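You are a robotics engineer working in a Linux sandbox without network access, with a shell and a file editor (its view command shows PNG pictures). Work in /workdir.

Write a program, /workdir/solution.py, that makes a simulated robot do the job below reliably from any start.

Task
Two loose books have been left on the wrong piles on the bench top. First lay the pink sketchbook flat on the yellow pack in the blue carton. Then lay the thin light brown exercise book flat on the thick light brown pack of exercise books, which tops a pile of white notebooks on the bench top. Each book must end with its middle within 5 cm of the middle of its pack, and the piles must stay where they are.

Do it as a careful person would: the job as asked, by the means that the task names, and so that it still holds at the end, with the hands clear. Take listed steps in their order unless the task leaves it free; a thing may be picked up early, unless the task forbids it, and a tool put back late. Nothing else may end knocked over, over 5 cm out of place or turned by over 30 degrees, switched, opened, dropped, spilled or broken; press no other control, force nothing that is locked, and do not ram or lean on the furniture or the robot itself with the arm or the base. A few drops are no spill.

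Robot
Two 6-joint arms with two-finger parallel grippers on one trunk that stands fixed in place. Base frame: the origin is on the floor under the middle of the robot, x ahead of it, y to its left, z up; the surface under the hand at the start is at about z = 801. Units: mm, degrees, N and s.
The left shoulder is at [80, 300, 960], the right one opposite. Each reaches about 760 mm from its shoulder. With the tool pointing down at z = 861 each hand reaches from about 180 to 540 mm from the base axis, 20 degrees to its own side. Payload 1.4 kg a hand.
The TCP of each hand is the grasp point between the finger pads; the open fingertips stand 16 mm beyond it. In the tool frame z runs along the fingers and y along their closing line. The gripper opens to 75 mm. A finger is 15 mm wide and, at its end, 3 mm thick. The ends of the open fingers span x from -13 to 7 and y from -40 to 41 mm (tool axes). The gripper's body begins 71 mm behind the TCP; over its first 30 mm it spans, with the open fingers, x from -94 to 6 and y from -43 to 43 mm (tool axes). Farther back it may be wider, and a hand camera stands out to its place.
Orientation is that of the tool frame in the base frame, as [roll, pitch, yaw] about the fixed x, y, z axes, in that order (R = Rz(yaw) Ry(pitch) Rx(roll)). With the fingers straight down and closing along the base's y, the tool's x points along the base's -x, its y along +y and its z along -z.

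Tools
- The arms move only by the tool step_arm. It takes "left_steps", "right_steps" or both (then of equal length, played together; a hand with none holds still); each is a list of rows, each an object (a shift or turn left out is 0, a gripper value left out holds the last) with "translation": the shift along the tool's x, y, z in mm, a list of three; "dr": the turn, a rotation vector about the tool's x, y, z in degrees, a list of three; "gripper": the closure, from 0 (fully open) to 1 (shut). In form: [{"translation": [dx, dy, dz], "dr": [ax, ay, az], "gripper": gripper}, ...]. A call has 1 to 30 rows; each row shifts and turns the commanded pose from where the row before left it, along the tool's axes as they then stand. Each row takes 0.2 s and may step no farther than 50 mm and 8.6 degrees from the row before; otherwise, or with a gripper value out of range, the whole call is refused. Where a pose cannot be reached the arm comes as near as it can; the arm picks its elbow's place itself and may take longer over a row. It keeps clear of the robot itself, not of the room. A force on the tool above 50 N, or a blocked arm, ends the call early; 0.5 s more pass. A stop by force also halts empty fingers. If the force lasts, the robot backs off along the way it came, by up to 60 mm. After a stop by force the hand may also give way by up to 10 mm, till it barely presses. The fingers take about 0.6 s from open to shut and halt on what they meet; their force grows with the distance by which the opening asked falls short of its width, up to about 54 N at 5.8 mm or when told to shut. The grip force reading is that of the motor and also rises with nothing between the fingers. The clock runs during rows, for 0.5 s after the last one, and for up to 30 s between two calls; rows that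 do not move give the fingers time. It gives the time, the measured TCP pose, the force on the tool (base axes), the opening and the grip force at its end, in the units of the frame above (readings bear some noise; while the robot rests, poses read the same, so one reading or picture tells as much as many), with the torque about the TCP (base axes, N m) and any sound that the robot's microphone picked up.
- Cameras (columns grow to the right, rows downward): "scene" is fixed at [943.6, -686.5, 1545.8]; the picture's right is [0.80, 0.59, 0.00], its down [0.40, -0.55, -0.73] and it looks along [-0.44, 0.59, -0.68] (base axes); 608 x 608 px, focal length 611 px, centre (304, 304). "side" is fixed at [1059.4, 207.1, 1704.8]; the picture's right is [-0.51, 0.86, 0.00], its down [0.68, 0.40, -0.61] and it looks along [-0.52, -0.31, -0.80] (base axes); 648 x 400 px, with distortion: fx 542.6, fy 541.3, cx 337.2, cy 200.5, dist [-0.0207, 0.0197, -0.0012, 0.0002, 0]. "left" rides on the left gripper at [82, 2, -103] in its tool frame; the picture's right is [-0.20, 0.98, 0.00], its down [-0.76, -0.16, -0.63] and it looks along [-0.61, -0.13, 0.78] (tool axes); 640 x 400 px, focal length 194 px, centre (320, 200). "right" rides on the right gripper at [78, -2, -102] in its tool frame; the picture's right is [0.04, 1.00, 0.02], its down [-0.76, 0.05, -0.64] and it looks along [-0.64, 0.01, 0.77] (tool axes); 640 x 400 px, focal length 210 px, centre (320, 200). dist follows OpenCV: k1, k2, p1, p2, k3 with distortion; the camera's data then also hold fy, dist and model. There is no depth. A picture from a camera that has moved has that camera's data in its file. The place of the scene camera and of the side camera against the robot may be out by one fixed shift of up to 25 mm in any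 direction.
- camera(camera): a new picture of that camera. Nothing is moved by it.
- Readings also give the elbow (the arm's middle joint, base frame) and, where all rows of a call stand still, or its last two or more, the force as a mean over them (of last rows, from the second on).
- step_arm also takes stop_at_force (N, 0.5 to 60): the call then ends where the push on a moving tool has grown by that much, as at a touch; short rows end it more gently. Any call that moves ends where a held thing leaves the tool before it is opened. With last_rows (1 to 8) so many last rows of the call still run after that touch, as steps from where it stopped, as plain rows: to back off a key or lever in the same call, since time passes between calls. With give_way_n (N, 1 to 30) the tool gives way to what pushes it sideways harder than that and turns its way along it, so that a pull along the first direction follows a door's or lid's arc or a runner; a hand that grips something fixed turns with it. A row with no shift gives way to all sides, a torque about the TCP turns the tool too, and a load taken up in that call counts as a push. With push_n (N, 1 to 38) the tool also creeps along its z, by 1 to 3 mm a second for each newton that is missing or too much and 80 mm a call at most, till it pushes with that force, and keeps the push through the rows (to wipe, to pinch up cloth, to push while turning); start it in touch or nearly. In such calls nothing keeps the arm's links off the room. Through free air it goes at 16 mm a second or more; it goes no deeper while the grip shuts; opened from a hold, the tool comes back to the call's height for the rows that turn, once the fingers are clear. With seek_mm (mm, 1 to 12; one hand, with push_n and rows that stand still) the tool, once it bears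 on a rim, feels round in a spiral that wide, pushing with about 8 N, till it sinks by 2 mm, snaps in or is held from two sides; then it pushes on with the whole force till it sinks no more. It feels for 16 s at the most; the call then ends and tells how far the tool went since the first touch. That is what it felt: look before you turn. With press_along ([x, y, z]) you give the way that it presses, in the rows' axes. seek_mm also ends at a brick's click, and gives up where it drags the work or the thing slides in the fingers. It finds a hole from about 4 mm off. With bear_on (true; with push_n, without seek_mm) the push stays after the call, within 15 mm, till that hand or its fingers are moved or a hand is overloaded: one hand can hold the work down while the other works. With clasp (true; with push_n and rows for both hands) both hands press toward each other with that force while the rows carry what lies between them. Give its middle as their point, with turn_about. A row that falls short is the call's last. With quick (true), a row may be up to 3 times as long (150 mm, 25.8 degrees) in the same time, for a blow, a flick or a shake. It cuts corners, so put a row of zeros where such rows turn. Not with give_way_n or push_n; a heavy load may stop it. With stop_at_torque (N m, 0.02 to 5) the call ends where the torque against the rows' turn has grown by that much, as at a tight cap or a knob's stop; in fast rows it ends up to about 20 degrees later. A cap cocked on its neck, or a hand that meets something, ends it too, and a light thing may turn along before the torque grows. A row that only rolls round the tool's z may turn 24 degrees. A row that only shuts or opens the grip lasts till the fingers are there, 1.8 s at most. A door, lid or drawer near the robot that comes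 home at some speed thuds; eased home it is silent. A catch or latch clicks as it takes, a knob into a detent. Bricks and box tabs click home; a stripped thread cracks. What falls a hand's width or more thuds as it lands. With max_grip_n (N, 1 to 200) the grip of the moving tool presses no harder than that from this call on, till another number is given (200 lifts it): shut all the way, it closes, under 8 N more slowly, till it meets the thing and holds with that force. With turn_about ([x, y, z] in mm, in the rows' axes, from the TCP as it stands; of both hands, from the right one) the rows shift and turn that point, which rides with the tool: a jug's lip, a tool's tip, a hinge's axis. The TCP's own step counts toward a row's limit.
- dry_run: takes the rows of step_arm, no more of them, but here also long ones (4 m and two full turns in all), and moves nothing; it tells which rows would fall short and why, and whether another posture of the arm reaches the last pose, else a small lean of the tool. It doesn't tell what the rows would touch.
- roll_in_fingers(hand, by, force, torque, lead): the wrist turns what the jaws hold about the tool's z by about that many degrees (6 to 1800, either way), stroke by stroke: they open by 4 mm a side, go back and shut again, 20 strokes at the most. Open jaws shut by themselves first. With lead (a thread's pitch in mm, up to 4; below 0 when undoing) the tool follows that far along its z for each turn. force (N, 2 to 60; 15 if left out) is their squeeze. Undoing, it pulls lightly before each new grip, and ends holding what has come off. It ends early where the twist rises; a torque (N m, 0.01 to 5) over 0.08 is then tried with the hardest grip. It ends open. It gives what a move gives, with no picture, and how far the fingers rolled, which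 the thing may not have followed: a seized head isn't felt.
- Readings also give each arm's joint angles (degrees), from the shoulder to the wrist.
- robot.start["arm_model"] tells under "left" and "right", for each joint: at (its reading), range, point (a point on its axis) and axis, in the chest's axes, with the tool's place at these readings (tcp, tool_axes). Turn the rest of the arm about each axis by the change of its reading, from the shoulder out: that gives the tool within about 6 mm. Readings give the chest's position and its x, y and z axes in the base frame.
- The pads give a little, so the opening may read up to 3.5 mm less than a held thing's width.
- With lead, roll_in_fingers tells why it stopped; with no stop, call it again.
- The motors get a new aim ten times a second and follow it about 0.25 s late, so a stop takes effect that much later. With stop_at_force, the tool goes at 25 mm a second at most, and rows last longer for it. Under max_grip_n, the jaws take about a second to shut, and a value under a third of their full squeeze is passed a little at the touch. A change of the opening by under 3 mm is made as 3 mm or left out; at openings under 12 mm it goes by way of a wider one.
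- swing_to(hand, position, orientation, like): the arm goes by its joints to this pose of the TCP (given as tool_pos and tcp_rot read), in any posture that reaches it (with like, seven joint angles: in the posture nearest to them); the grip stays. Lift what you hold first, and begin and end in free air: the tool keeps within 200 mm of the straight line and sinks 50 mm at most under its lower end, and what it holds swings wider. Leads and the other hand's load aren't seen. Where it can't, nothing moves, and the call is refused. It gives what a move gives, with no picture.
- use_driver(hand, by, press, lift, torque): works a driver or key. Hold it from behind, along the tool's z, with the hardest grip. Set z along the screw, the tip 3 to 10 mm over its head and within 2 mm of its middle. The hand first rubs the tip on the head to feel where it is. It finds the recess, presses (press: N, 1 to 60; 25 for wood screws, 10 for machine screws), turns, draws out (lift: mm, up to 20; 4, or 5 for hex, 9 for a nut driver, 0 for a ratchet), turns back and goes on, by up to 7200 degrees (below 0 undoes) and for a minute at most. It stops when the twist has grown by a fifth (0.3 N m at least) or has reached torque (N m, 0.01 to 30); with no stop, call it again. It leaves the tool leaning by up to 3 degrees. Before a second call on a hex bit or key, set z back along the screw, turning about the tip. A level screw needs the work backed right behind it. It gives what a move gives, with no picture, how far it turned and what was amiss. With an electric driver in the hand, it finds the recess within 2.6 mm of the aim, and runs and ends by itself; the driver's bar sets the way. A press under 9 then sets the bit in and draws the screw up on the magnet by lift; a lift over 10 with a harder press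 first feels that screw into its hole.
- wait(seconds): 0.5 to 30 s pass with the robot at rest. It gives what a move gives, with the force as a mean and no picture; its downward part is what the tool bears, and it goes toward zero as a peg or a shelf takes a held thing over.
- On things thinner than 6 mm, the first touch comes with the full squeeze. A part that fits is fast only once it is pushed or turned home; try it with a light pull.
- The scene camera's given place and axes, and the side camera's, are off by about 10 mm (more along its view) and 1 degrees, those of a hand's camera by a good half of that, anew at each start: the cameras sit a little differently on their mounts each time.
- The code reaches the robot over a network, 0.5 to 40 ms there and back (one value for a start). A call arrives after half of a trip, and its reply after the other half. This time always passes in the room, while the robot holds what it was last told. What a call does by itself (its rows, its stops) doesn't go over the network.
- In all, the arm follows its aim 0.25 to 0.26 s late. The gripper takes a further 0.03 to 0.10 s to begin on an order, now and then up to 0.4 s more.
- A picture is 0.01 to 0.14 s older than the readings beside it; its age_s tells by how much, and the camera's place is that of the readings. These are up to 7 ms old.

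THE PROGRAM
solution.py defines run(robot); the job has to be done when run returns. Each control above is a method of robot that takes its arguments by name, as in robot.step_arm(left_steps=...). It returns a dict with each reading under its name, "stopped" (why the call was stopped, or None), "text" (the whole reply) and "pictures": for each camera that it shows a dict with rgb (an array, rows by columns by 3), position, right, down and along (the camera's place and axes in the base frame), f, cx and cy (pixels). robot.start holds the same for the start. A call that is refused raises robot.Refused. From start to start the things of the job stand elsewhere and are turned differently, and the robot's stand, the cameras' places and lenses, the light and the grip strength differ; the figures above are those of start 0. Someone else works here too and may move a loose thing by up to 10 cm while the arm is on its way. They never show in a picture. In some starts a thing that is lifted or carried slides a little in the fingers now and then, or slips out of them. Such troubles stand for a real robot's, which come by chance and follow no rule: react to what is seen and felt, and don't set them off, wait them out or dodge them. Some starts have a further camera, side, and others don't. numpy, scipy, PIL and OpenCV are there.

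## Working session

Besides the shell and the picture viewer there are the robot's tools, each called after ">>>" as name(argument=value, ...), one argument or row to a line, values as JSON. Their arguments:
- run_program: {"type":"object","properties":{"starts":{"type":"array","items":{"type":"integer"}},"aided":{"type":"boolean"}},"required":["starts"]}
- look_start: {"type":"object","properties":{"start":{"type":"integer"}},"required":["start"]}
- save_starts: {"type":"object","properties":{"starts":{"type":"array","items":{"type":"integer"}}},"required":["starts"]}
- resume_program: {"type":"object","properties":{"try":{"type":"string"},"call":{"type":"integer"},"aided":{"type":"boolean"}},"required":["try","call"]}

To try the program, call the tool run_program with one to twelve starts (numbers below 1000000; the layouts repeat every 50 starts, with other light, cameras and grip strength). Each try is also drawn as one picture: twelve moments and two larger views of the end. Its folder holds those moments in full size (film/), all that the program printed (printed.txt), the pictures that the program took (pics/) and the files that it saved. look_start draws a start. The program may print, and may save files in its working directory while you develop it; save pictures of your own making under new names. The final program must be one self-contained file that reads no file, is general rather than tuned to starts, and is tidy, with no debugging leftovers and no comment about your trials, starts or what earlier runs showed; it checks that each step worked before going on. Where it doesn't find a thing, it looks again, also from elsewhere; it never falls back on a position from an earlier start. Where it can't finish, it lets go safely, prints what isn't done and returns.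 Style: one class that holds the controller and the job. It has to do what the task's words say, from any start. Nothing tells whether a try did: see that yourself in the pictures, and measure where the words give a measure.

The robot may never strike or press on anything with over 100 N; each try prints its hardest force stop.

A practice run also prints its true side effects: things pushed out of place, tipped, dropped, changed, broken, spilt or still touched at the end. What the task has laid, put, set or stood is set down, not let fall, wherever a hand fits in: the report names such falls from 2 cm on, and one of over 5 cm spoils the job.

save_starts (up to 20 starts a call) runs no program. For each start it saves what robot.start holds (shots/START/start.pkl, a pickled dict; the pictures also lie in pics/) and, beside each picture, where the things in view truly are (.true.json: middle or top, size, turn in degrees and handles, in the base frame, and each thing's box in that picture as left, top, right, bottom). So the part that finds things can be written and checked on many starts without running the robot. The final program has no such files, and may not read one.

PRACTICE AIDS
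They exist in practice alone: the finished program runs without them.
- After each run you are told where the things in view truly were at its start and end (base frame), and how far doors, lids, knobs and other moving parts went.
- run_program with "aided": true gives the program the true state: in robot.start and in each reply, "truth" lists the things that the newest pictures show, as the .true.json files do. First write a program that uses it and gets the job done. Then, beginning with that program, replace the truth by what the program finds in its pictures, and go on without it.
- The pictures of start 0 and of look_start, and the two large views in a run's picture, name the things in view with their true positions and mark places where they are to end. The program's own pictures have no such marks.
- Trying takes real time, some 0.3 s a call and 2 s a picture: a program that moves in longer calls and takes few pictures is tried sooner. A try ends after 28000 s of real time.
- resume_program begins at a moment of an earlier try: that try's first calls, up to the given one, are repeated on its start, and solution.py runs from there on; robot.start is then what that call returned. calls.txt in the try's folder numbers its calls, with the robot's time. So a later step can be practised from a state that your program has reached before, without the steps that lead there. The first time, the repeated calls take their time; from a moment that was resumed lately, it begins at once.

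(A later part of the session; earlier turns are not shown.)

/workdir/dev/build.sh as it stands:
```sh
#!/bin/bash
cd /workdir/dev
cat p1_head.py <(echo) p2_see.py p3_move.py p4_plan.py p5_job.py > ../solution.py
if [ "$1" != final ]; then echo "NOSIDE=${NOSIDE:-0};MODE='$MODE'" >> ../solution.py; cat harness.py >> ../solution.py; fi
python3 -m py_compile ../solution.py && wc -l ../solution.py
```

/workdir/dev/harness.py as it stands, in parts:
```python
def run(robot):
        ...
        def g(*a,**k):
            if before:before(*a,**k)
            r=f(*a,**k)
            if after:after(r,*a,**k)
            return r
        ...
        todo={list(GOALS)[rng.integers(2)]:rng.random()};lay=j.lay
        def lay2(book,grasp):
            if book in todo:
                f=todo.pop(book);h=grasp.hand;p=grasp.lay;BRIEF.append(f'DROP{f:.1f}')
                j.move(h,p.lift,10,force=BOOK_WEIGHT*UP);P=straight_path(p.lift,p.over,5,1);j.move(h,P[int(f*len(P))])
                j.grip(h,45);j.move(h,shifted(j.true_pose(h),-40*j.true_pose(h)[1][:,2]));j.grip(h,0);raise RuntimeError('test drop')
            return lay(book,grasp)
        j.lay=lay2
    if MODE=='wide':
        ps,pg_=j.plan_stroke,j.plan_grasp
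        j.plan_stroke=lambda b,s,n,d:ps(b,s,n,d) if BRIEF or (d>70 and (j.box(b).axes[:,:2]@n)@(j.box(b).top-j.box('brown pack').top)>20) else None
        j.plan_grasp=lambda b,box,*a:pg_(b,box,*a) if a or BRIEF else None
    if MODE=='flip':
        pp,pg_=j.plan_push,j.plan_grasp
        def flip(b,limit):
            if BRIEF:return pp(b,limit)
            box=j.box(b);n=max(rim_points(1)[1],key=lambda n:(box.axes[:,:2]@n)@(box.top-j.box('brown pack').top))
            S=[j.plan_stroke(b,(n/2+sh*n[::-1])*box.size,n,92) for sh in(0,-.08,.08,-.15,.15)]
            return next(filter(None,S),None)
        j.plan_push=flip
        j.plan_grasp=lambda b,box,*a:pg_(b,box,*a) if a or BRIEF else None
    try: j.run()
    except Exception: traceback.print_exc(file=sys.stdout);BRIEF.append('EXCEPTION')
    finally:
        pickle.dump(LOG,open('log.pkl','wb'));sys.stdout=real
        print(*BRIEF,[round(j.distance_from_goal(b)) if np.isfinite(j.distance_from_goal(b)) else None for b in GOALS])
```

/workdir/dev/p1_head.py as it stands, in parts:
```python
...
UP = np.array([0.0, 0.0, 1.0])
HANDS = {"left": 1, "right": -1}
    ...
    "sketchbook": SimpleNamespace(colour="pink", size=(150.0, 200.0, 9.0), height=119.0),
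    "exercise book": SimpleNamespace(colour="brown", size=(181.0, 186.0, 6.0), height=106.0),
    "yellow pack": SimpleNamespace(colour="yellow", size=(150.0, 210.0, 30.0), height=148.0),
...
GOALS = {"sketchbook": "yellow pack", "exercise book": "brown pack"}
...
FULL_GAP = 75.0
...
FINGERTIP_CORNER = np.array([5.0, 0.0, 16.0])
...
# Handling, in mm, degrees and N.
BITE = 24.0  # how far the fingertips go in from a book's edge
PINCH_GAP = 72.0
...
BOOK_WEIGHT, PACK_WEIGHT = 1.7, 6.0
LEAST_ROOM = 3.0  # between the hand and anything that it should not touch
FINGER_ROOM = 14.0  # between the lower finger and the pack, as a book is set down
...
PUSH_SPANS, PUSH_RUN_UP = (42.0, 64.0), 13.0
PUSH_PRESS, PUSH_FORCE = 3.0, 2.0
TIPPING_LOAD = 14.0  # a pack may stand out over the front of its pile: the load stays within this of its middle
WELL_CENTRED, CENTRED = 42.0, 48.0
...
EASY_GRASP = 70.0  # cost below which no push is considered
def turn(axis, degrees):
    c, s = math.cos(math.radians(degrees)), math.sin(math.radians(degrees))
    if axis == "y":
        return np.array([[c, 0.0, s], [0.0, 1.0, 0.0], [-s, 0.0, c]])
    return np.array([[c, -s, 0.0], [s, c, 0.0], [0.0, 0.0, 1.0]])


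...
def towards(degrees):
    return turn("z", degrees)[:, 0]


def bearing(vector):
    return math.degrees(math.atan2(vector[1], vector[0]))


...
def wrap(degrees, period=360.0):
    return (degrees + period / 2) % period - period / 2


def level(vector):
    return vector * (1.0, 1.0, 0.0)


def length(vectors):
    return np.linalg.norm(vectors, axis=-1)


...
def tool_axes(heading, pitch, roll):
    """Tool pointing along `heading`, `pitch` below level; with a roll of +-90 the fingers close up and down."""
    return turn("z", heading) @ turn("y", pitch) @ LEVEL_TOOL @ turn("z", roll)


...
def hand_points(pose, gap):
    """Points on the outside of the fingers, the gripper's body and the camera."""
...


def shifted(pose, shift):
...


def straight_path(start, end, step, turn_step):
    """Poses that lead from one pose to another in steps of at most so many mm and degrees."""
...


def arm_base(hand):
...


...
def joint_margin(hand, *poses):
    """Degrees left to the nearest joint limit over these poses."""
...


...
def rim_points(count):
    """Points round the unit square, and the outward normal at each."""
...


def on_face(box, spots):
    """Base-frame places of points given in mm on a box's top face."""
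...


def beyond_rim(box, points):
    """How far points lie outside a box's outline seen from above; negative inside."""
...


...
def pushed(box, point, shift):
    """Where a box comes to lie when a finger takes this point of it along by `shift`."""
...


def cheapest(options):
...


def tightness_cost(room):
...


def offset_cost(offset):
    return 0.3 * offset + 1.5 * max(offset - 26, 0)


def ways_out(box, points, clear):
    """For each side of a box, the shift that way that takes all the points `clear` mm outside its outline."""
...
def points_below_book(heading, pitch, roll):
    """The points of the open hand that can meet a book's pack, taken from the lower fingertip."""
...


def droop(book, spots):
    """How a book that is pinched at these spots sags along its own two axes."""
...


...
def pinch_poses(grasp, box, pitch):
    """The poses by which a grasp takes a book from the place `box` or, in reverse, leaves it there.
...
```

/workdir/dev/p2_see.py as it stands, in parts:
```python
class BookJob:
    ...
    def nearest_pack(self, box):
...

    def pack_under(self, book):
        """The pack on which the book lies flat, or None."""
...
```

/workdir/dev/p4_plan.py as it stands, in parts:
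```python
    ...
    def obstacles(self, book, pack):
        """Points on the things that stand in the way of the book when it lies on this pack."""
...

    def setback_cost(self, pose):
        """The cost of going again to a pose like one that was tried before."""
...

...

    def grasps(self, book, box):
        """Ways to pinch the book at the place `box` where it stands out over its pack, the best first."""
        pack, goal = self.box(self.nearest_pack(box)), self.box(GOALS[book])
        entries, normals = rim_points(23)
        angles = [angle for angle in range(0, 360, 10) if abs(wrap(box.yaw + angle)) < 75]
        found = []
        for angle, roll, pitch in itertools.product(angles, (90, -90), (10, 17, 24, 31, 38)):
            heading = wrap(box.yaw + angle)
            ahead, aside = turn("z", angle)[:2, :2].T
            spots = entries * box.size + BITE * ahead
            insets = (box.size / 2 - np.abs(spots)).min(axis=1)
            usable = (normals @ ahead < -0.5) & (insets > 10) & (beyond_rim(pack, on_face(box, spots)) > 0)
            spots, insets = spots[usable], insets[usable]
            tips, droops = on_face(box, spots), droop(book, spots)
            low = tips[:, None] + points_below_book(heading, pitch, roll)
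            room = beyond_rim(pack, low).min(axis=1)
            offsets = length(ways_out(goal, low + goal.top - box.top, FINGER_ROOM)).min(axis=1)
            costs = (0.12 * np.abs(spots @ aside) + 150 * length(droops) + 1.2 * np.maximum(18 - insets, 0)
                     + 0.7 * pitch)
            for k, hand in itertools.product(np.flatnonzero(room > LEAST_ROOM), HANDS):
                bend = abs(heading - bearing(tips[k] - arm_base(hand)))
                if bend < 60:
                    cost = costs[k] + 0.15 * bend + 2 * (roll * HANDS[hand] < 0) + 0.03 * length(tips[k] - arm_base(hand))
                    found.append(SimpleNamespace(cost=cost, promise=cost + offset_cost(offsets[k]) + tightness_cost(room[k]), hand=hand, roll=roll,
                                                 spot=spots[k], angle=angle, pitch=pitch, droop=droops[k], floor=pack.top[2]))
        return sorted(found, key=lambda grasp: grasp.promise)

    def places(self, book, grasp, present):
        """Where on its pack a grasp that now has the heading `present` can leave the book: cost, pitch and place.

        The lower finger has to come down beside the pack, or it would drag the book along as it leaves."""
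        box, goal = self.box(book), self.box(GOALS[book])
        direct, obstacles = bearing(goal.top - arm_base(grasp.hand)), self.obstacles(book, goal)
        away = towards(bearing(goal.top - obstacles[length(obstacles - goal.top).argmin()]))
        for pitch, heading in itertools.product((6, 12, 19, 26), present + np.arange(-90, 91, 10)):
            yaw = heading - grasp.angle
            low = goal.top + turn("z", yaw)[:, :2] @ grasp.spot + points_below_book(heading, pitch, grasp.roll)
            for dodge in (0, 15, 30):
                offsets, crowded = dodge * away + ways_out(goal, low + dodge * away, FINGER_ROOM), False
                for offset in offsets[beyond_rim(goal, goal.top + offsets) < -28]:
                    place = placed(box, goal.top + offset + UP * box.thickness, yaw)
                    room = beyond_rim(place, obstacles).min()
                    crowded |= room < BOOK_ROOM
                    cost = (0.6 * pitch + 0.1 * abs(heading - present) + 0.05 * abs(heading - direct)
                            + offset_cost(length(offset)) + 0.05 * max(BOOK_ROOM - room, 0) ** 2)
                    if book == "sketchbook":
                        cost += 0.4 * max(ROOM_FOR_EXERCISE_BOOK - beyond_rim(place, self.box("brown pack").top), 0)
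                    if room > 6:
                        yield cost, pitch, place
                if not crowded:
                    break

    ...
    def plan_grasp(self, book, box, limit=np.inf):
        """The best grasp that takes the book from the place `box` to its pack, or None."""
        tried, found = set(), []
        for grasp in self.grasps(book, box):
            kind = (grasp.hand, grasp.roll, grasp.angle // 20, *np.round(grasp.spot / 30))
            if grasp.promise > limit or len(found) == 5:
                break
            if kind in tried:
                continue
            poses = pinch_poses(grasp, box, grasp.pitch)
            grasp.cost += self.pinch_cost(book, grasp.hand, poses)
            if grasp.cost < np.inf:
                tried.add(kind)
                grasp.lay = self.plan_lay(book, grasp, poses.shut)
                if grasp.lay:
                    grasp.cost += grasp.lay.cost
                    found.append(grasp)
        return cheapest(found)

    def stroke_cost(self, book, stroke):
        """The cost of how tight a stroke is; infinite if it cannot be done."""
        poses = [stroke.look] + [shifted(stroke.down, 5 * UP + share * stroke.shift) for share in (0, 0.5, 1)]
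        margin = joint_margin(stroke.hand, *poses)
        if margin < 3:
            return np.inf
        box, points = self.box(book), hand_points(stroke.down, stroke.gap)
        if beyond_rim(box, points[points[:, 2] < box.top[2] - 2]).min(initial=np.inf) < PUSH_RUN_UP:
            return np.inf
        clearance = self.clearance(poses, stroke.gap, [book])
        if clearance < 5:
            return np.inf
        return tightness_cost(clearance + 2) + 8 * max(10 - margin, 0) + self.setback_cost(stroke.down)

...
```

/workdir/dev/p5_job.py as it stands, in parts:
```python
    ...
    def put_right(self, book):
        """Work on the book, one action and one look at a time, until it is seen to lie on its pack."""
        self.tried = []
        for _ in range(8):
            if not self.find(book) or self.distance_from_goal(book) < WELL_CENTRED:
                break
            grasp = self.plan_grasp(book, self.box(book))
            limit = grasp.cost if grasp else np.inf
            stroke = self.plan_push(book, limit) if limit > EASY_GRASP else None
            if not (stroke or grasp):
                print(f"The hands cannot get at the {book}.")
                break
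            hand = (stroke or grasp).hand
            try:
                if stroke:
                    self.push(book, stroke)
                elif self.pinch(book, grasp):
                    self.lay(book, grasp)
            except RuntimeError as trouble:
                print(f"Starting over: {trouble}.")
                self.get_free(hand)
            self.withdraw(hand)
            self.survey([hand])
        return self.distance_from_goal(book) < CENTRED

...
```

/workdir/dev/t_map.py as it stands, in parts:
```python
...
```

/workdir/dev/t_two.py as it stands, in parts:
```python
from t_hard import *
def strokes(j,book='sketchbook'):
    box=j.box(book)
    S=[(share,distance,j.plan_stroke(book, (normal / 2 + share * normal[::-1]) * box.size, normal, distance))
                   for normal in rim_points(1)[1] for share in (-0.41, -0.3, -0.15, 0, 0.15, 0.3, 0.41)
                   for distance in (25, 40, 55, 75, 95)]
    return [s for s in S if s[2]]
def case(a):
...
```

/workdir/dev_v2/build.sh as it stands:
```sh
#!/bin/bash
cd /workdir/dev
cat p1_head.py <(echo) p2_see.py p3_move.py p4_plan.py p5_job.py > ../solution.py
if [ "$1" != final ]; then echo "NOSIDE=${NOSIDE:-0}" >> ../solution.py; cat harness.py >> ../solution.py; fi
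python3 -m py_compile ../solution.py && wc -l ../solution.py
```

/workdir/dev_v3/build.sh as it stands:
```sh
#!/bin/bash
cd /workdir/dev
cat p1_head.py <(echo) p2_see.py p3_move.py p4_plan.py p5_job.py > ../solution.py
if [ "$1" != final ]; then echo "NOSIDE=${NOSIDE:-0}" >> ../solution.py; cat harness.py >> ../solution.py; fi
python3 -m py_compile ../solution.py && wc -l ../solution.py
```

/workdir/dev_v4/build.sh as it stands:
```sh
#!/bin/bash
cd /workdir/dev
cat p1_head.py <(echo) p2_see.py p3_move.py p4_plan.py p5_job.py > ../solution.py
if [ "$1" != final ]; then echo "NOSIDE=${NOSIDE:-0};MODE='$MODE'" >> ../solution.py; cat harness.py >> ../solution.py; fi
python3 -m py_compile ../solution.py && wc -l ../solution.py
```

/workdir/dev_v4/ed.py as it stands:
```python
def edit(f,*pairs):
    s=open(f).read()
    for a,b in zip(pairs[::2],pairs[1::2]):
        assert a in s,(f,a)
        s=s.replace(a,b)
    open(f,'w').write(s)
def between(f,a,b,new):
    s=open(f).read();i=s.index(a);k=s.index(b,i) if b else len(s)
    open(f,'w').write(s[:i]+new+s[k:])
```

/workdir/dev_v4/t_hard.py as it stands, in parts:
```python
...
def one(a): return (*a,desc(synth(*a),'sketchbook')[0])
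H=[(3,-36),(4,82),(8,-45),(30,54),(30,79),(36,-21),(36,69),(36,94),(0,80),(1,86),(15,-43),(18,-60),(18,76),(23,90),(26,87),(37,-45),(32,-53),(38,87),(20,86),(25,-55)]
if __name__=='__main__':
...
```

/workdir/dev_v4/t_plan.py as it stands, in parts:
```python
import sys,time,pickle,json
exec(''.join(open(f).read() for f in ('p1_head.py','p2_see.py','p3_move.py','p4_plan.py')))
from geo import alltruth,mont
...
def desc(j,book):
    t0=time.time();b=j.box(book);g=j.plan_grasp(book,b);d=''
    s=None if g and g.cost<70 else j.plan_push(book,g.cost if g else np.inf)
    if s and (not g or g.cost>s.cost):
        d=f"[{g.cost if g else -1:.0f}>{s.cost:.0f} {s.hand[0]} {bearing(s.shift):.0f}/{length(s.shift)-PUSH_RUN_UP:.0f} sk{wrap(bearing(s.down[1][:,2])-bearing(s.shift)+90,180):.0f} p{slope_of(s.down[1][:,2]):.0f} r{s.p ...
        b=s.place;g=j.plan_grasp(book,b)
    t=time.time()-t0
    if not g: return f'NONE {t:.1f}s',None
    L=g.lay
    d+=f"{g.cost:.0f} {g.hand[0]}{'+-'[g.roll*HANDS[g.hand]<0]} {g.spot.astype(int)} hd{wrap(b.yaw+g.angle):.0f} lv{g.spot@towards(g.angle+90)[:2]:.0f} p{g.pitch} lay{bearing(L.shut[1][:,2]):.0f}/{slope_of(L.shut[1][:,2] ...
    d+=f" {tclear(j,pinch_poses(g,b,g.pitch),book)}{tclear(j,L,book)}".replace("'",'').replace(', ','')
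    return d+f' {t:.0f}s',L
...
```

```bash
cd /workdir/dev && python3 - <<'E'
from ed import *
between('p4_plan.py','    def grasps(','    def places(','''    def grasps(self, book, box):
        """Ways to pinch the book at the place `box` where it stands out over its pack, the most promising first."""
        pack, goal = self.box(self.nearest_pack(box)), self.box(GOALS[book])
        entries, normals = (np.tile(each, (2, 1)) for each in rim_points(23))
        bites = np.repeat((BITE, SHALLOW_BITE), len(entries) // 2)
        angles = [angle for angle in range(0, 360, 10) if abs(wrap(box.yaw + angle)) < 75]
        found = []
        for angle, roll, pitch in itertools.product(angles, (90, -90), (10, 17, 24, 31, 38)):
            heading = wrap(box.yaw + angle)
            ahead, aside = turn("z", angle)[:2, :2].T
            spots = entries * box.size + np.outer(bites, ahead)
            insets = (box.size / 2 - np.abs(spots)).min(axis=1)
            costs = (0.12 * np.abs(spots @ aside) + 150 * length(droop(book, spots)) + 0.7 * pitch
                     + 1.2 * np.maximum(18 - insets, 0) + 7 * (BITE - bites))
            usable = (normals @ ahead < -0.5) & (insets > 10) & (beyond_rim(pack, on_face(box, spots)) > 0)
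            spots, costs = spots[usable], costs[usable]
            tips = on_face(box, spots)
            low = tips[:, None] + points_below_book(heading, pitch, roll)
            room = beyond_rim(pack, low).min(axis=1)
            offsets = length(ways_out(goal, low + goal.top - box.top, FINGER_ROOM)).min(axis=1)
            to_come = offset_cost(offsets) + tightness_cost(room)
            for k, hand in itertools.product(np.flatnonzero(room > LEAST_ROOM), HANDS):
                reach = tips[k] - arm_base(hand)
                bend = abs(heading - bearing(reach))
                if bend < 60:
                    cost = costs[k] + 0.15 * bend + 2 * (roll * HANDS[hand] < 0) + 0.03 * length(reach)
                    found.append(SimpleNamespace(cost=cost, promise=cost + to_come[k], hand=hand, spot=spots[k],
                                                 angle=angle, pitch=pitch, roll=roll, floor=pack.top[2]))
        return sorted(found, key=lambda grasp: grasp.promise)

''')
edit('p1_head.py','1.5 * max(offset - 26, 0)','1.5 * np.maximum(offset - 26, 0)','BITE = 24.0  #','BITE, SHALLOW_BITE = 24.0, 17.0  #')
edit('p4_plan.py','''            poses = pinch_poses(grasp, box, grasp.pitch)
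            grasp.cost +=''','''            grasp.droop = droop(book, grasp.spot)
            poses = pinch_poses(grasp, box, grasp.pitch)
            grasp.cost +=''')
between('p4_plan.py','    def stroke_cost(',None,'''    def stroke_cost(self, book, box, stroke):
        """The cost of how tight a stroke is; infinite if it cannot be done."""
        poses = [stroke.look] + [shifted(stroke.down, 5 * UP + share * stroke.shift) for share in (0, 0.5, 1)]
        margin, points = joint_margin(stroke.hand, *poses), hand_points(stroke.down, stroke.gap)
        if margin < 3 or (beyond_rim(box, points[points[:, 2] < box.top[2] - 2]) < PUSH_RUN_UP).any():
            return np.inf
        clearance = self.clearance(poses, stroke.gap, [book])
        if clearance < 5:
            return np.inf
        return tightness_cost(clearance + 2) + 8 * max(10 - margin, 0) + self.setback_cost(stroke.down)

    def plan_stroke(self, book, box, spot, normal, distance):
        """How to push in the edge of the book at the place `box` at `spot`, and where that leaves it; else None.

        One finger rests on the book and so holds the other at the height of its edge, clear of the pack."""
        pack = self.box(self.nearest_pack(box))
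        edge, inward = on_face(box, spot), -box.axes[:, :2] @ normal
        place, shift = pushed(box, edge, distance * inward), (distance + PUSH_RUN_UP) * inward
        if (beyond_rim(pack, place.top) > max(-25, beyond_rim(pack, box.top))
                or beyond_rim(place, self.obstacles(book, pack)).min() < 8):
            return None
        outer = edge - PUSH_RUN_UP * inward - box.thickness / 2 * UP
        options = []
        for hand, span, skew in itertools.product(HANDS, PUSH_SPANS, range(-48, 49, 8)):
            direct = bearing(edge - arm_base(hand))
            bend = wrap(bearing(inward) + 90 - direct, 180) + skew
            across, gap = turn("z", skew) @ inward, span / math.cos(math.radians(skew))
            inner = outer + gap * across + box.thickness / 2 * UP + np.outer((0, 1), shift)
            loads = PUSH_PRESS * (inner - pack.top) + BOOK_WEIGHT * ([box.top, place.top] - pack.top)
            forward = -loads[:, 0].min() / (PUSH_PRESS + BOOK_WEIGHT + PACK_WEIGHT)
            if (gap > FULL_GAP or forward > TIPPING_LOAD or beyond_rim(pack, inner).max() > -5
                    or beyond_rim(box, inner[0]) > -13):
                continue
            for pitch in range(20, 41, 4):
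                if -inward @ towards(direct + bend) > math.tan(math.radians(pitch)):
                    continue
                roll = math.degrees(box.thickness / 2 / gap / math.cos(math.radians(pitch)))
                axes = tool_axes(direct + bend, pitch, math.copysign(roll, across @ towards(direct + bend + 90)))
                down = (outer + inner[0]) / 2 - axes @ FINGERTIP_CORNER, axes
                cost = (0.4 * abs(skew) + 0.5 * abs(pitch - 36) + 0.1 * abs(bend) + 0.2 * distance
                        + max(forward - 5, 0) + 5 * (10 - box.thickness))
                options.append(SimpleNamespace(cost=cost, hand=hand, gap=gap, down=down, shift=shift, place=place,
                                               look=shifted(down, 80 * UP - 55 * level(axes[:, 2]))))
        for stroke in options:
            stroke.cost += self.stroke_cost(book, box, stroke)
        return cheapest(options)

    def strokes(self, book, box):
        """Ways to push the book from the place `box` on its pack, the easiest first."""
        if not self.pack_under(book):
            return []
        found = [self.plan_stroke(book, box, (normal / 2 + share * normal[::-1]) * box.size, normal, distance)
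                 for normal in rim_points(1)[1] for share in (-0.41, -0.3, -0.15, 0, 0.15, 0.3, 0.41)
                 for distance in (25, 40, 55, 75, 95)]
        return sorted(filter(None, found), key=lambda stroke: stroke.cost)

    def plan_push(self, book, box, limit=np.inf):
        """The best stroke that brings the book from the place `box` to its goal or lets it be pinched, or None."""
        goal, best = self.box(GOALS[book]), None
        for stroke in self.strokes(book, box):
            if stroke.cost > limit:
                break
            miss = length(level(stroke.place.top - goal.top))
            grasp = self.plan_grasp(book, stroke.place, limit - stroke.cost)
            stroke.cost += miss if miss < WELL_CENTRED else grasp.cost if grasp else np.inf
            if stroke.cost < limit:
                best, limit = stroke, stroke.cost
        return best

    def plan(self, book):
        """What to do next with the book: a stroke, or else a grasp. Either may be None."""
        box = self.box(book)
        grasp = self.plan_grasp(book, box)
        if grasp:
            return self.plan_push(book, box, grasp.cost) if grasp.cost > EASY_GRASP else None, grasp
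        detours = (stroke for stroke in self.strokes(book, box) if self.plan_push(book, stroke.place))
        return self.plan_push(book, box) or next(detours, None), None
''')
edit('p5_job.py','''            grasp = self.plan_grasp(book, self.box(book))
            limit = grasp.cost if grasp else np.inf
            stroke = self.plan_push(book, limit) if limit > EASY_GRASP else None
''','''            stroke, grasp = self.plan(book)
''')
edit('t_plan.py','''g=j.plan_grasp(book,b);d=''
    s=None if g and g.cost<70 else j.plan_push(book,g.cost if g else np.inf)
''','''s,g=j.plan(book);d=''
''',"f'NONE {t:.1f}s'","f'NONE {d} {t:.1f}s'")
edit('t_two.py','j.plan_stroke(book, (','j.plan_stroke(book, box, (')
between('harness.py',"    if MODE=='wide':","    try: j.run()","""    if MODE=='flip':
        pp=j.plan
        def flip(b):
            if BRIEF:return pp(b)
            box=j.box(b);n=max(rim_points(1)[1],key=lambda n:(box.axes[:,:2]@n)@(box.top-j.box('brown pack').top))
            S=[j.plan_stroke(b,box,(n/2+sh*n[::-1])*box.size,n,88) for sh in(0,-.08,.08,-.15,.15)]
            return (next(filter(None,S)),None) if any(S) else pp(b)
        j.plan=flip
""")
edit('t_hard.py','H=[(3,-36),','H=[(4,-40),(0,20),(30,20),(30,70),(1,-30),(1,20),(15,-30),(18,-40),(3,-36),')
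E
time python3 t_hard.py | sed 's/([^)]*)//g'
```

```text
4 -40 [-1>171 r 129/75 sk-24 p24 r-11] 134 l+ [-55  89] hd-12 lv32 p31 lay-12/6 o21  8s
0 20 NONE  138.1s
30 20 NONE  80.2s
30 70 NONE [-1>33 r -31/25 sk-8 p24 r4]  30.7s
1 -30 [-1>86 l -130/55 sk32 p28 r11] 49 r+ [-53  81] hd11 lv12 p10 lay71/6 o15  8s
1 20 [-1>127 l -80/40 sk-24 p28 r4] 92 r+ [-56  79] hd44 lv-10 p31 lay64/6 o15  17s
15 -30 [-1>135 r 139/75 sk-24 p24 r-9] 79 r- [-47  87] hd10 lv52 p10 lay10/6 o25  7s
18 -40 [-1>128 l -141/55 sk32 p28 r11] 51 l+ [-50  79] hd-10 lv-4 p10 lay-10/6 o25  8s
3 -36 [-1>102 r 133/75 sk-16 p24 r-5] 69 l+ [-47  87] hd8 lv52 p10 lay18/6 o24  9s
4 82 [-1>76 l -109/95 sk24 p36 r0] 41 r+ [47 81] hd31 lv-16 p10 lay71/6 o0  8s
8 -45 [-1>101 r 123/95 sk-8 p28 r0] 68 r- [-51  87] hd23 lv77 p10 lay43/12 o24  15s
30 54 NONE [-1>31 l -47/25 sk-40 p28 r-4]  47.1s
30 79 [189>82 l -112/95 sk24 p32 r6] 44 r+ [47 81] hd34 lv-16 p10 lay74/6 o0  9s
36 -21 NONE  3.5s
36 69 NONE  4.2s
36 94 149 r+ [ 64 -88] hd43 lv106 p10 lay83/6 o27  3s
0 80 [179>104 r -111/95 sk24 p24 r11] 50 r+ [54 71] hd20 lv-35 p10 lay80/6 o2  16s
1 86 [154>85 l -104/95 sk16 p24 r6] 45 r+ [59 73] hd42 lv-1 p10 lay72/6 o2  13s
15 -43 [-1>125 r 126/75 sk-16 p32 r-9] 95 r- [-47  87] hd-3 lv52 p31 lay7/6 o27  7s
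18 -60 [148>142 l -71/25 sk-24 p28 r-2] 114 r+ [-51 -54] hd27 lv-44 p31 lay37/6 o26  12s
18 76 [177>83 l -115/95 sk16 p28 r6] 45 r+ [47 81] hd31 lv-16 p10 lay61/6 o15  10s
23 90 [163>69 l -101/95 sk8 p36 r-6] 41 r+ [47 81] hd34 lv-16 p10 lay74/6 o0  10s
26 87 [176>72 l -104/95 sk16 p36 r0] 41 r+ [47 81] hd36 lv-16 p10 lay76/6 o0  10s
37 -45 [-1>115 r 124/95 sk-16 p24 r-11] 70 l- [-51  79] hd33 lv87 p10 lay-37/6 o11  13s
32 -53 [-1>84 r 116/95 sk-0 p40 r6] 56 l+ [-50  84] hd-8 lv32 p10 lay12/6 o23  13s
38 87 [138>71 l -104/95 sk8 p40 r0] 41 r+ [47 81] hd36 lv-16 p10 lay76/6 o0  14s
20 86 [99>74 l -105/95 sk8 p28 r0] 42 r+ [47 81] hd35 lv-16 p10 lay75/6 o0  8s
25 -55 [-1>88 r 115/95 sk-8 p36 r-6] 59 l+ [-54  79] hd-11 lv42 p10 lay9/6 o27  12s
real	4m31.926s
user	8m35.575s
sys	0m0.219s
```

```bash
cd /workdir/dev && python3 - <<'E'
from ed import *
edit('p4_plan.py','''        entries, normals = (np.tile(each, (2, 1)) for each in rim_points(23))
        bites = np.repeat((BITE, SHALLOW_BITE), len(entries) // 2)
''','''        entries, normals = rim_points(23)
''','np.outer(bites, ahead)','BITE * ahead',' + 7 * (BITE - bites))',')')
edit('p1_head.py','BITE, SHALLOW_BITE = 24.0, 17.0  #','BITE = 24.0  #')
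E
cat > t_why.py <<'E'
from t_two import *
import collections
for a in [(0,20),(30,20),(0,-30),(30,-40),(30,60)]:
    j=case(a);print(a,'exercise',(j.box('exercise book').top-j.box('brown pack').top).round())
    best={}
    for sh,d,s in strokes(j):
        k=(s.hand[0],round(bearing(s.shift)))
        G=j.grasps('sketchbook',s.place);top=(-99,)
        for g in G[:400]:
            p=pinch_poses(g,s.place,g.pitch);m=joint_margin(g.hand,p.inside,p.front,p.shut,p.look)
            if m>2:
                c=j.clearance([p.look,p.front,*straight_path(p.front,p.inside,16,90)],PINCH_GAP,['sketchbook']);top=max(top,(round(c),round(m),g.hand[0],g.pitch))
        best.setdefault(k,[]).append(f'{sh}/{d}:{len(G)}{top if G else ""}'.replace(' ',''))
    for k in best:print('  ',k,*best[k])
E
python3 t_why.py
```

```text
(0, 20) exercise [ -33. -251.   -4.]Traceback (most recent call last):
  File "/workdir/dev/t_why.py", line 10, in <module>
    p=pinch_poses(g,s.place,g.pitch);m=joint_margin(g.hand,p.inside,p.front,p.shut,p.look)
  File "<string>", line 326, in pinch_poses
  File "<string>", line 316, in downhill
AttributeError: 'types.SimpleNamespace' object has no attribute 'droop'
```

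```bash
cd /workdir/dev && sed -i "s/            p=pinch_poses/            g.droop=droop('sketchbook',g.spot);p=pinch_poses/" t_why.py && python3 t_why.py
```

```text
(0, 20) exercise [ -33. -251.   -4.]
   ('r', -81) 0.15/25:37(-99,) 0.15/40:495(-1,4,'r',38) 0.15/55:785(-1,11,'r',38) 0.3/25:34(-99,) 0.3/40:364(-3,35,'r',31) 0.3/55:578(-1,6,'r',38) 0.41/25:28(-99,) 0.41/40:233(-3,31,'r',31) 0.41/55:448(-2,32,'r',31) 0.41/75:747(-3,29,'r',31)
   ('r', 9) 0.15/25:203(-99,) 0.3/25:173(-99,)
   ('r', 99) -0.41/25:946(-2,26,'l',24) -0.41/40:1430(-6,29,'l',24) -0.41/55:1814(-8,32,'l',24) -0.3/25:1152(-3,27,'l',24) -0.3/40:1548(-7,30,'l',24) -0.15/25:1440(-2,28,'l',24) -0.15/40:1688(0,32,'l',24)
(30, 20) exercise [ -20. -272.   -4.]
   ('l', -81) 0.15/25:50(-99,) 0.15/40:716(0,18,'r',24) 0.15/55:1061(-5,19,'r',24) 0.3/25:45(-99,) 0.3/40:367(-2,16,'r',24) 0.3/55:797(-5,22,'r',24) 0.41/25:29(-99,) 0.41/40:245(-1,16,'r',24) 0.41/55:671(-5,22,'r',24) 0.41/75:1052(-5,20,'r',24)
   ('l', 9) -0.41/25:232(-40,8,'l',10) -0.3/25:226(-99,) -0.15/25:220(-99,)
   ('r', 99) -0.41/25:752(-4,19,'l',31) -0.41/40:1204(-6,17,'l',31) -0.3/25:937(-6,12,'l',31)
   ('l', 99) -0.41/55:1326(-8,23,'l',24) -0.3/40:1301(-6,18,'l',31)
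(0, -30) exercise [ -33. -266.   -4.]
   ('r', -41) -0.41/25:178(-13,16,'r',17) -0.41/40:272(-6,4,'r',24) -0.3/25:197(-6,13,'r',24) -0.15/25:207(-6,17,'r',24) 0/25:196(-6,22,'r',24) 0.15/25:205(-4,10,'r',31) 0.3/25:190(-4,16,'r',31)
   ('r', 49) -0.3/25:80(-22,9,'r',10) -0.3/40:136(-40,12,'l',10) -0.15/25:194(-99,) -0.15/40:151(-40,12,'l',10) 0/25:177(-40,13,'l',10) 0/40:252(-39,8,'l',17) 0.15/25:145(-40,5,'l',10) 0.3/25:130(-41,15,'l',10) 0.41/25:108(-99,)
(30, -40) exercise [ -20. -290.   -4.]
   ('r', -51) -0.41/25:285(-13,10,'r',17) -0.41/40:432(-21,9,'r',10) -0.3/25:297(-13,13,'r',17)
   ('l', -51) -0.15/25:319(-12,14,'r',17) 0/25:325(-12,18,'r',17) 0.15/25:320(3,16,'r',17) 0.3/25:300(-6,12,'r',24)
   ('l', 39) -0.3/25:258(-20,20,'r',10) -0.3/40:272(-99,) -0.15/25:81(-99,) -0.15/40:266(-99,) 0/25:74(-99,) 0.15/25:70(-99,)
(30, 60) exercise [ -20. -263.   -4.]
   ('l', -41) -0.41/25:50(-35,10,'l',10) -0.3/25:55(-35,14,'l',10) -0.3/40:102(-99,) -0.15/25:50(-27,3,'l',17) -0.15/40:144(-99,) -0.15/55:180(-99,) 0/25:50(-27,5,'l',17) 0/40:60(-35,13,'l',10) 0/55:90(-99,) 0.15/25:72(-27,7,'l',17) 0.15/40:97(-27,9,'l',17) 0.15/55:151(-99,)
   ('r', -41) 0.3/25:76(-28,3,'l',24) 0.3/40:85(-22,4,'l',24) 0.3/55:133(-30,5,'l',17) 0.41/25:80(-27,4,'l',24) 0.41/40:80(-25,7,'l',24)
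   ('l', 49) -0.3/25:435(-10,24,'l',24) -0.15/25:463(-14,22,'l',24) 0/25:415(-11,17,'l',31) 0.15/25:387(-14,26,'l',24) 0.3/25:357(-11,4,'l',31)
```

```bash
cd /workdir/dev; ./build.sh final; awk 'length>120{print FILENAME": "FNR": "length}' p?_*.py; python3 -m pyflakes ../solution.py 2>&1 | head; for c in $(grep -o -E "^[A-Z_, ]+ =" ../solution.py | tr -d '=,'); do n=$(grep -c -w $c ../solution.py); [ $n -lt 2 ] && echo unused $c; done; for f in $(grep -o -E "def [a-z_]+" ../solution.py | cut -c5-); do n=$(grep -c -w $f ../solution.py); [ $n -lt 2 ] && echo unused $f; done; ./build.sh
```

```text
1157 ../solution.py
p1_head.py: 74: 122
p2_see.py: 83: 124
p2_see.py: 198: 121
p2_see.py: 228: 122
python3.13: No module named pyflakes
unused __init__
1234 ../solution.py
```

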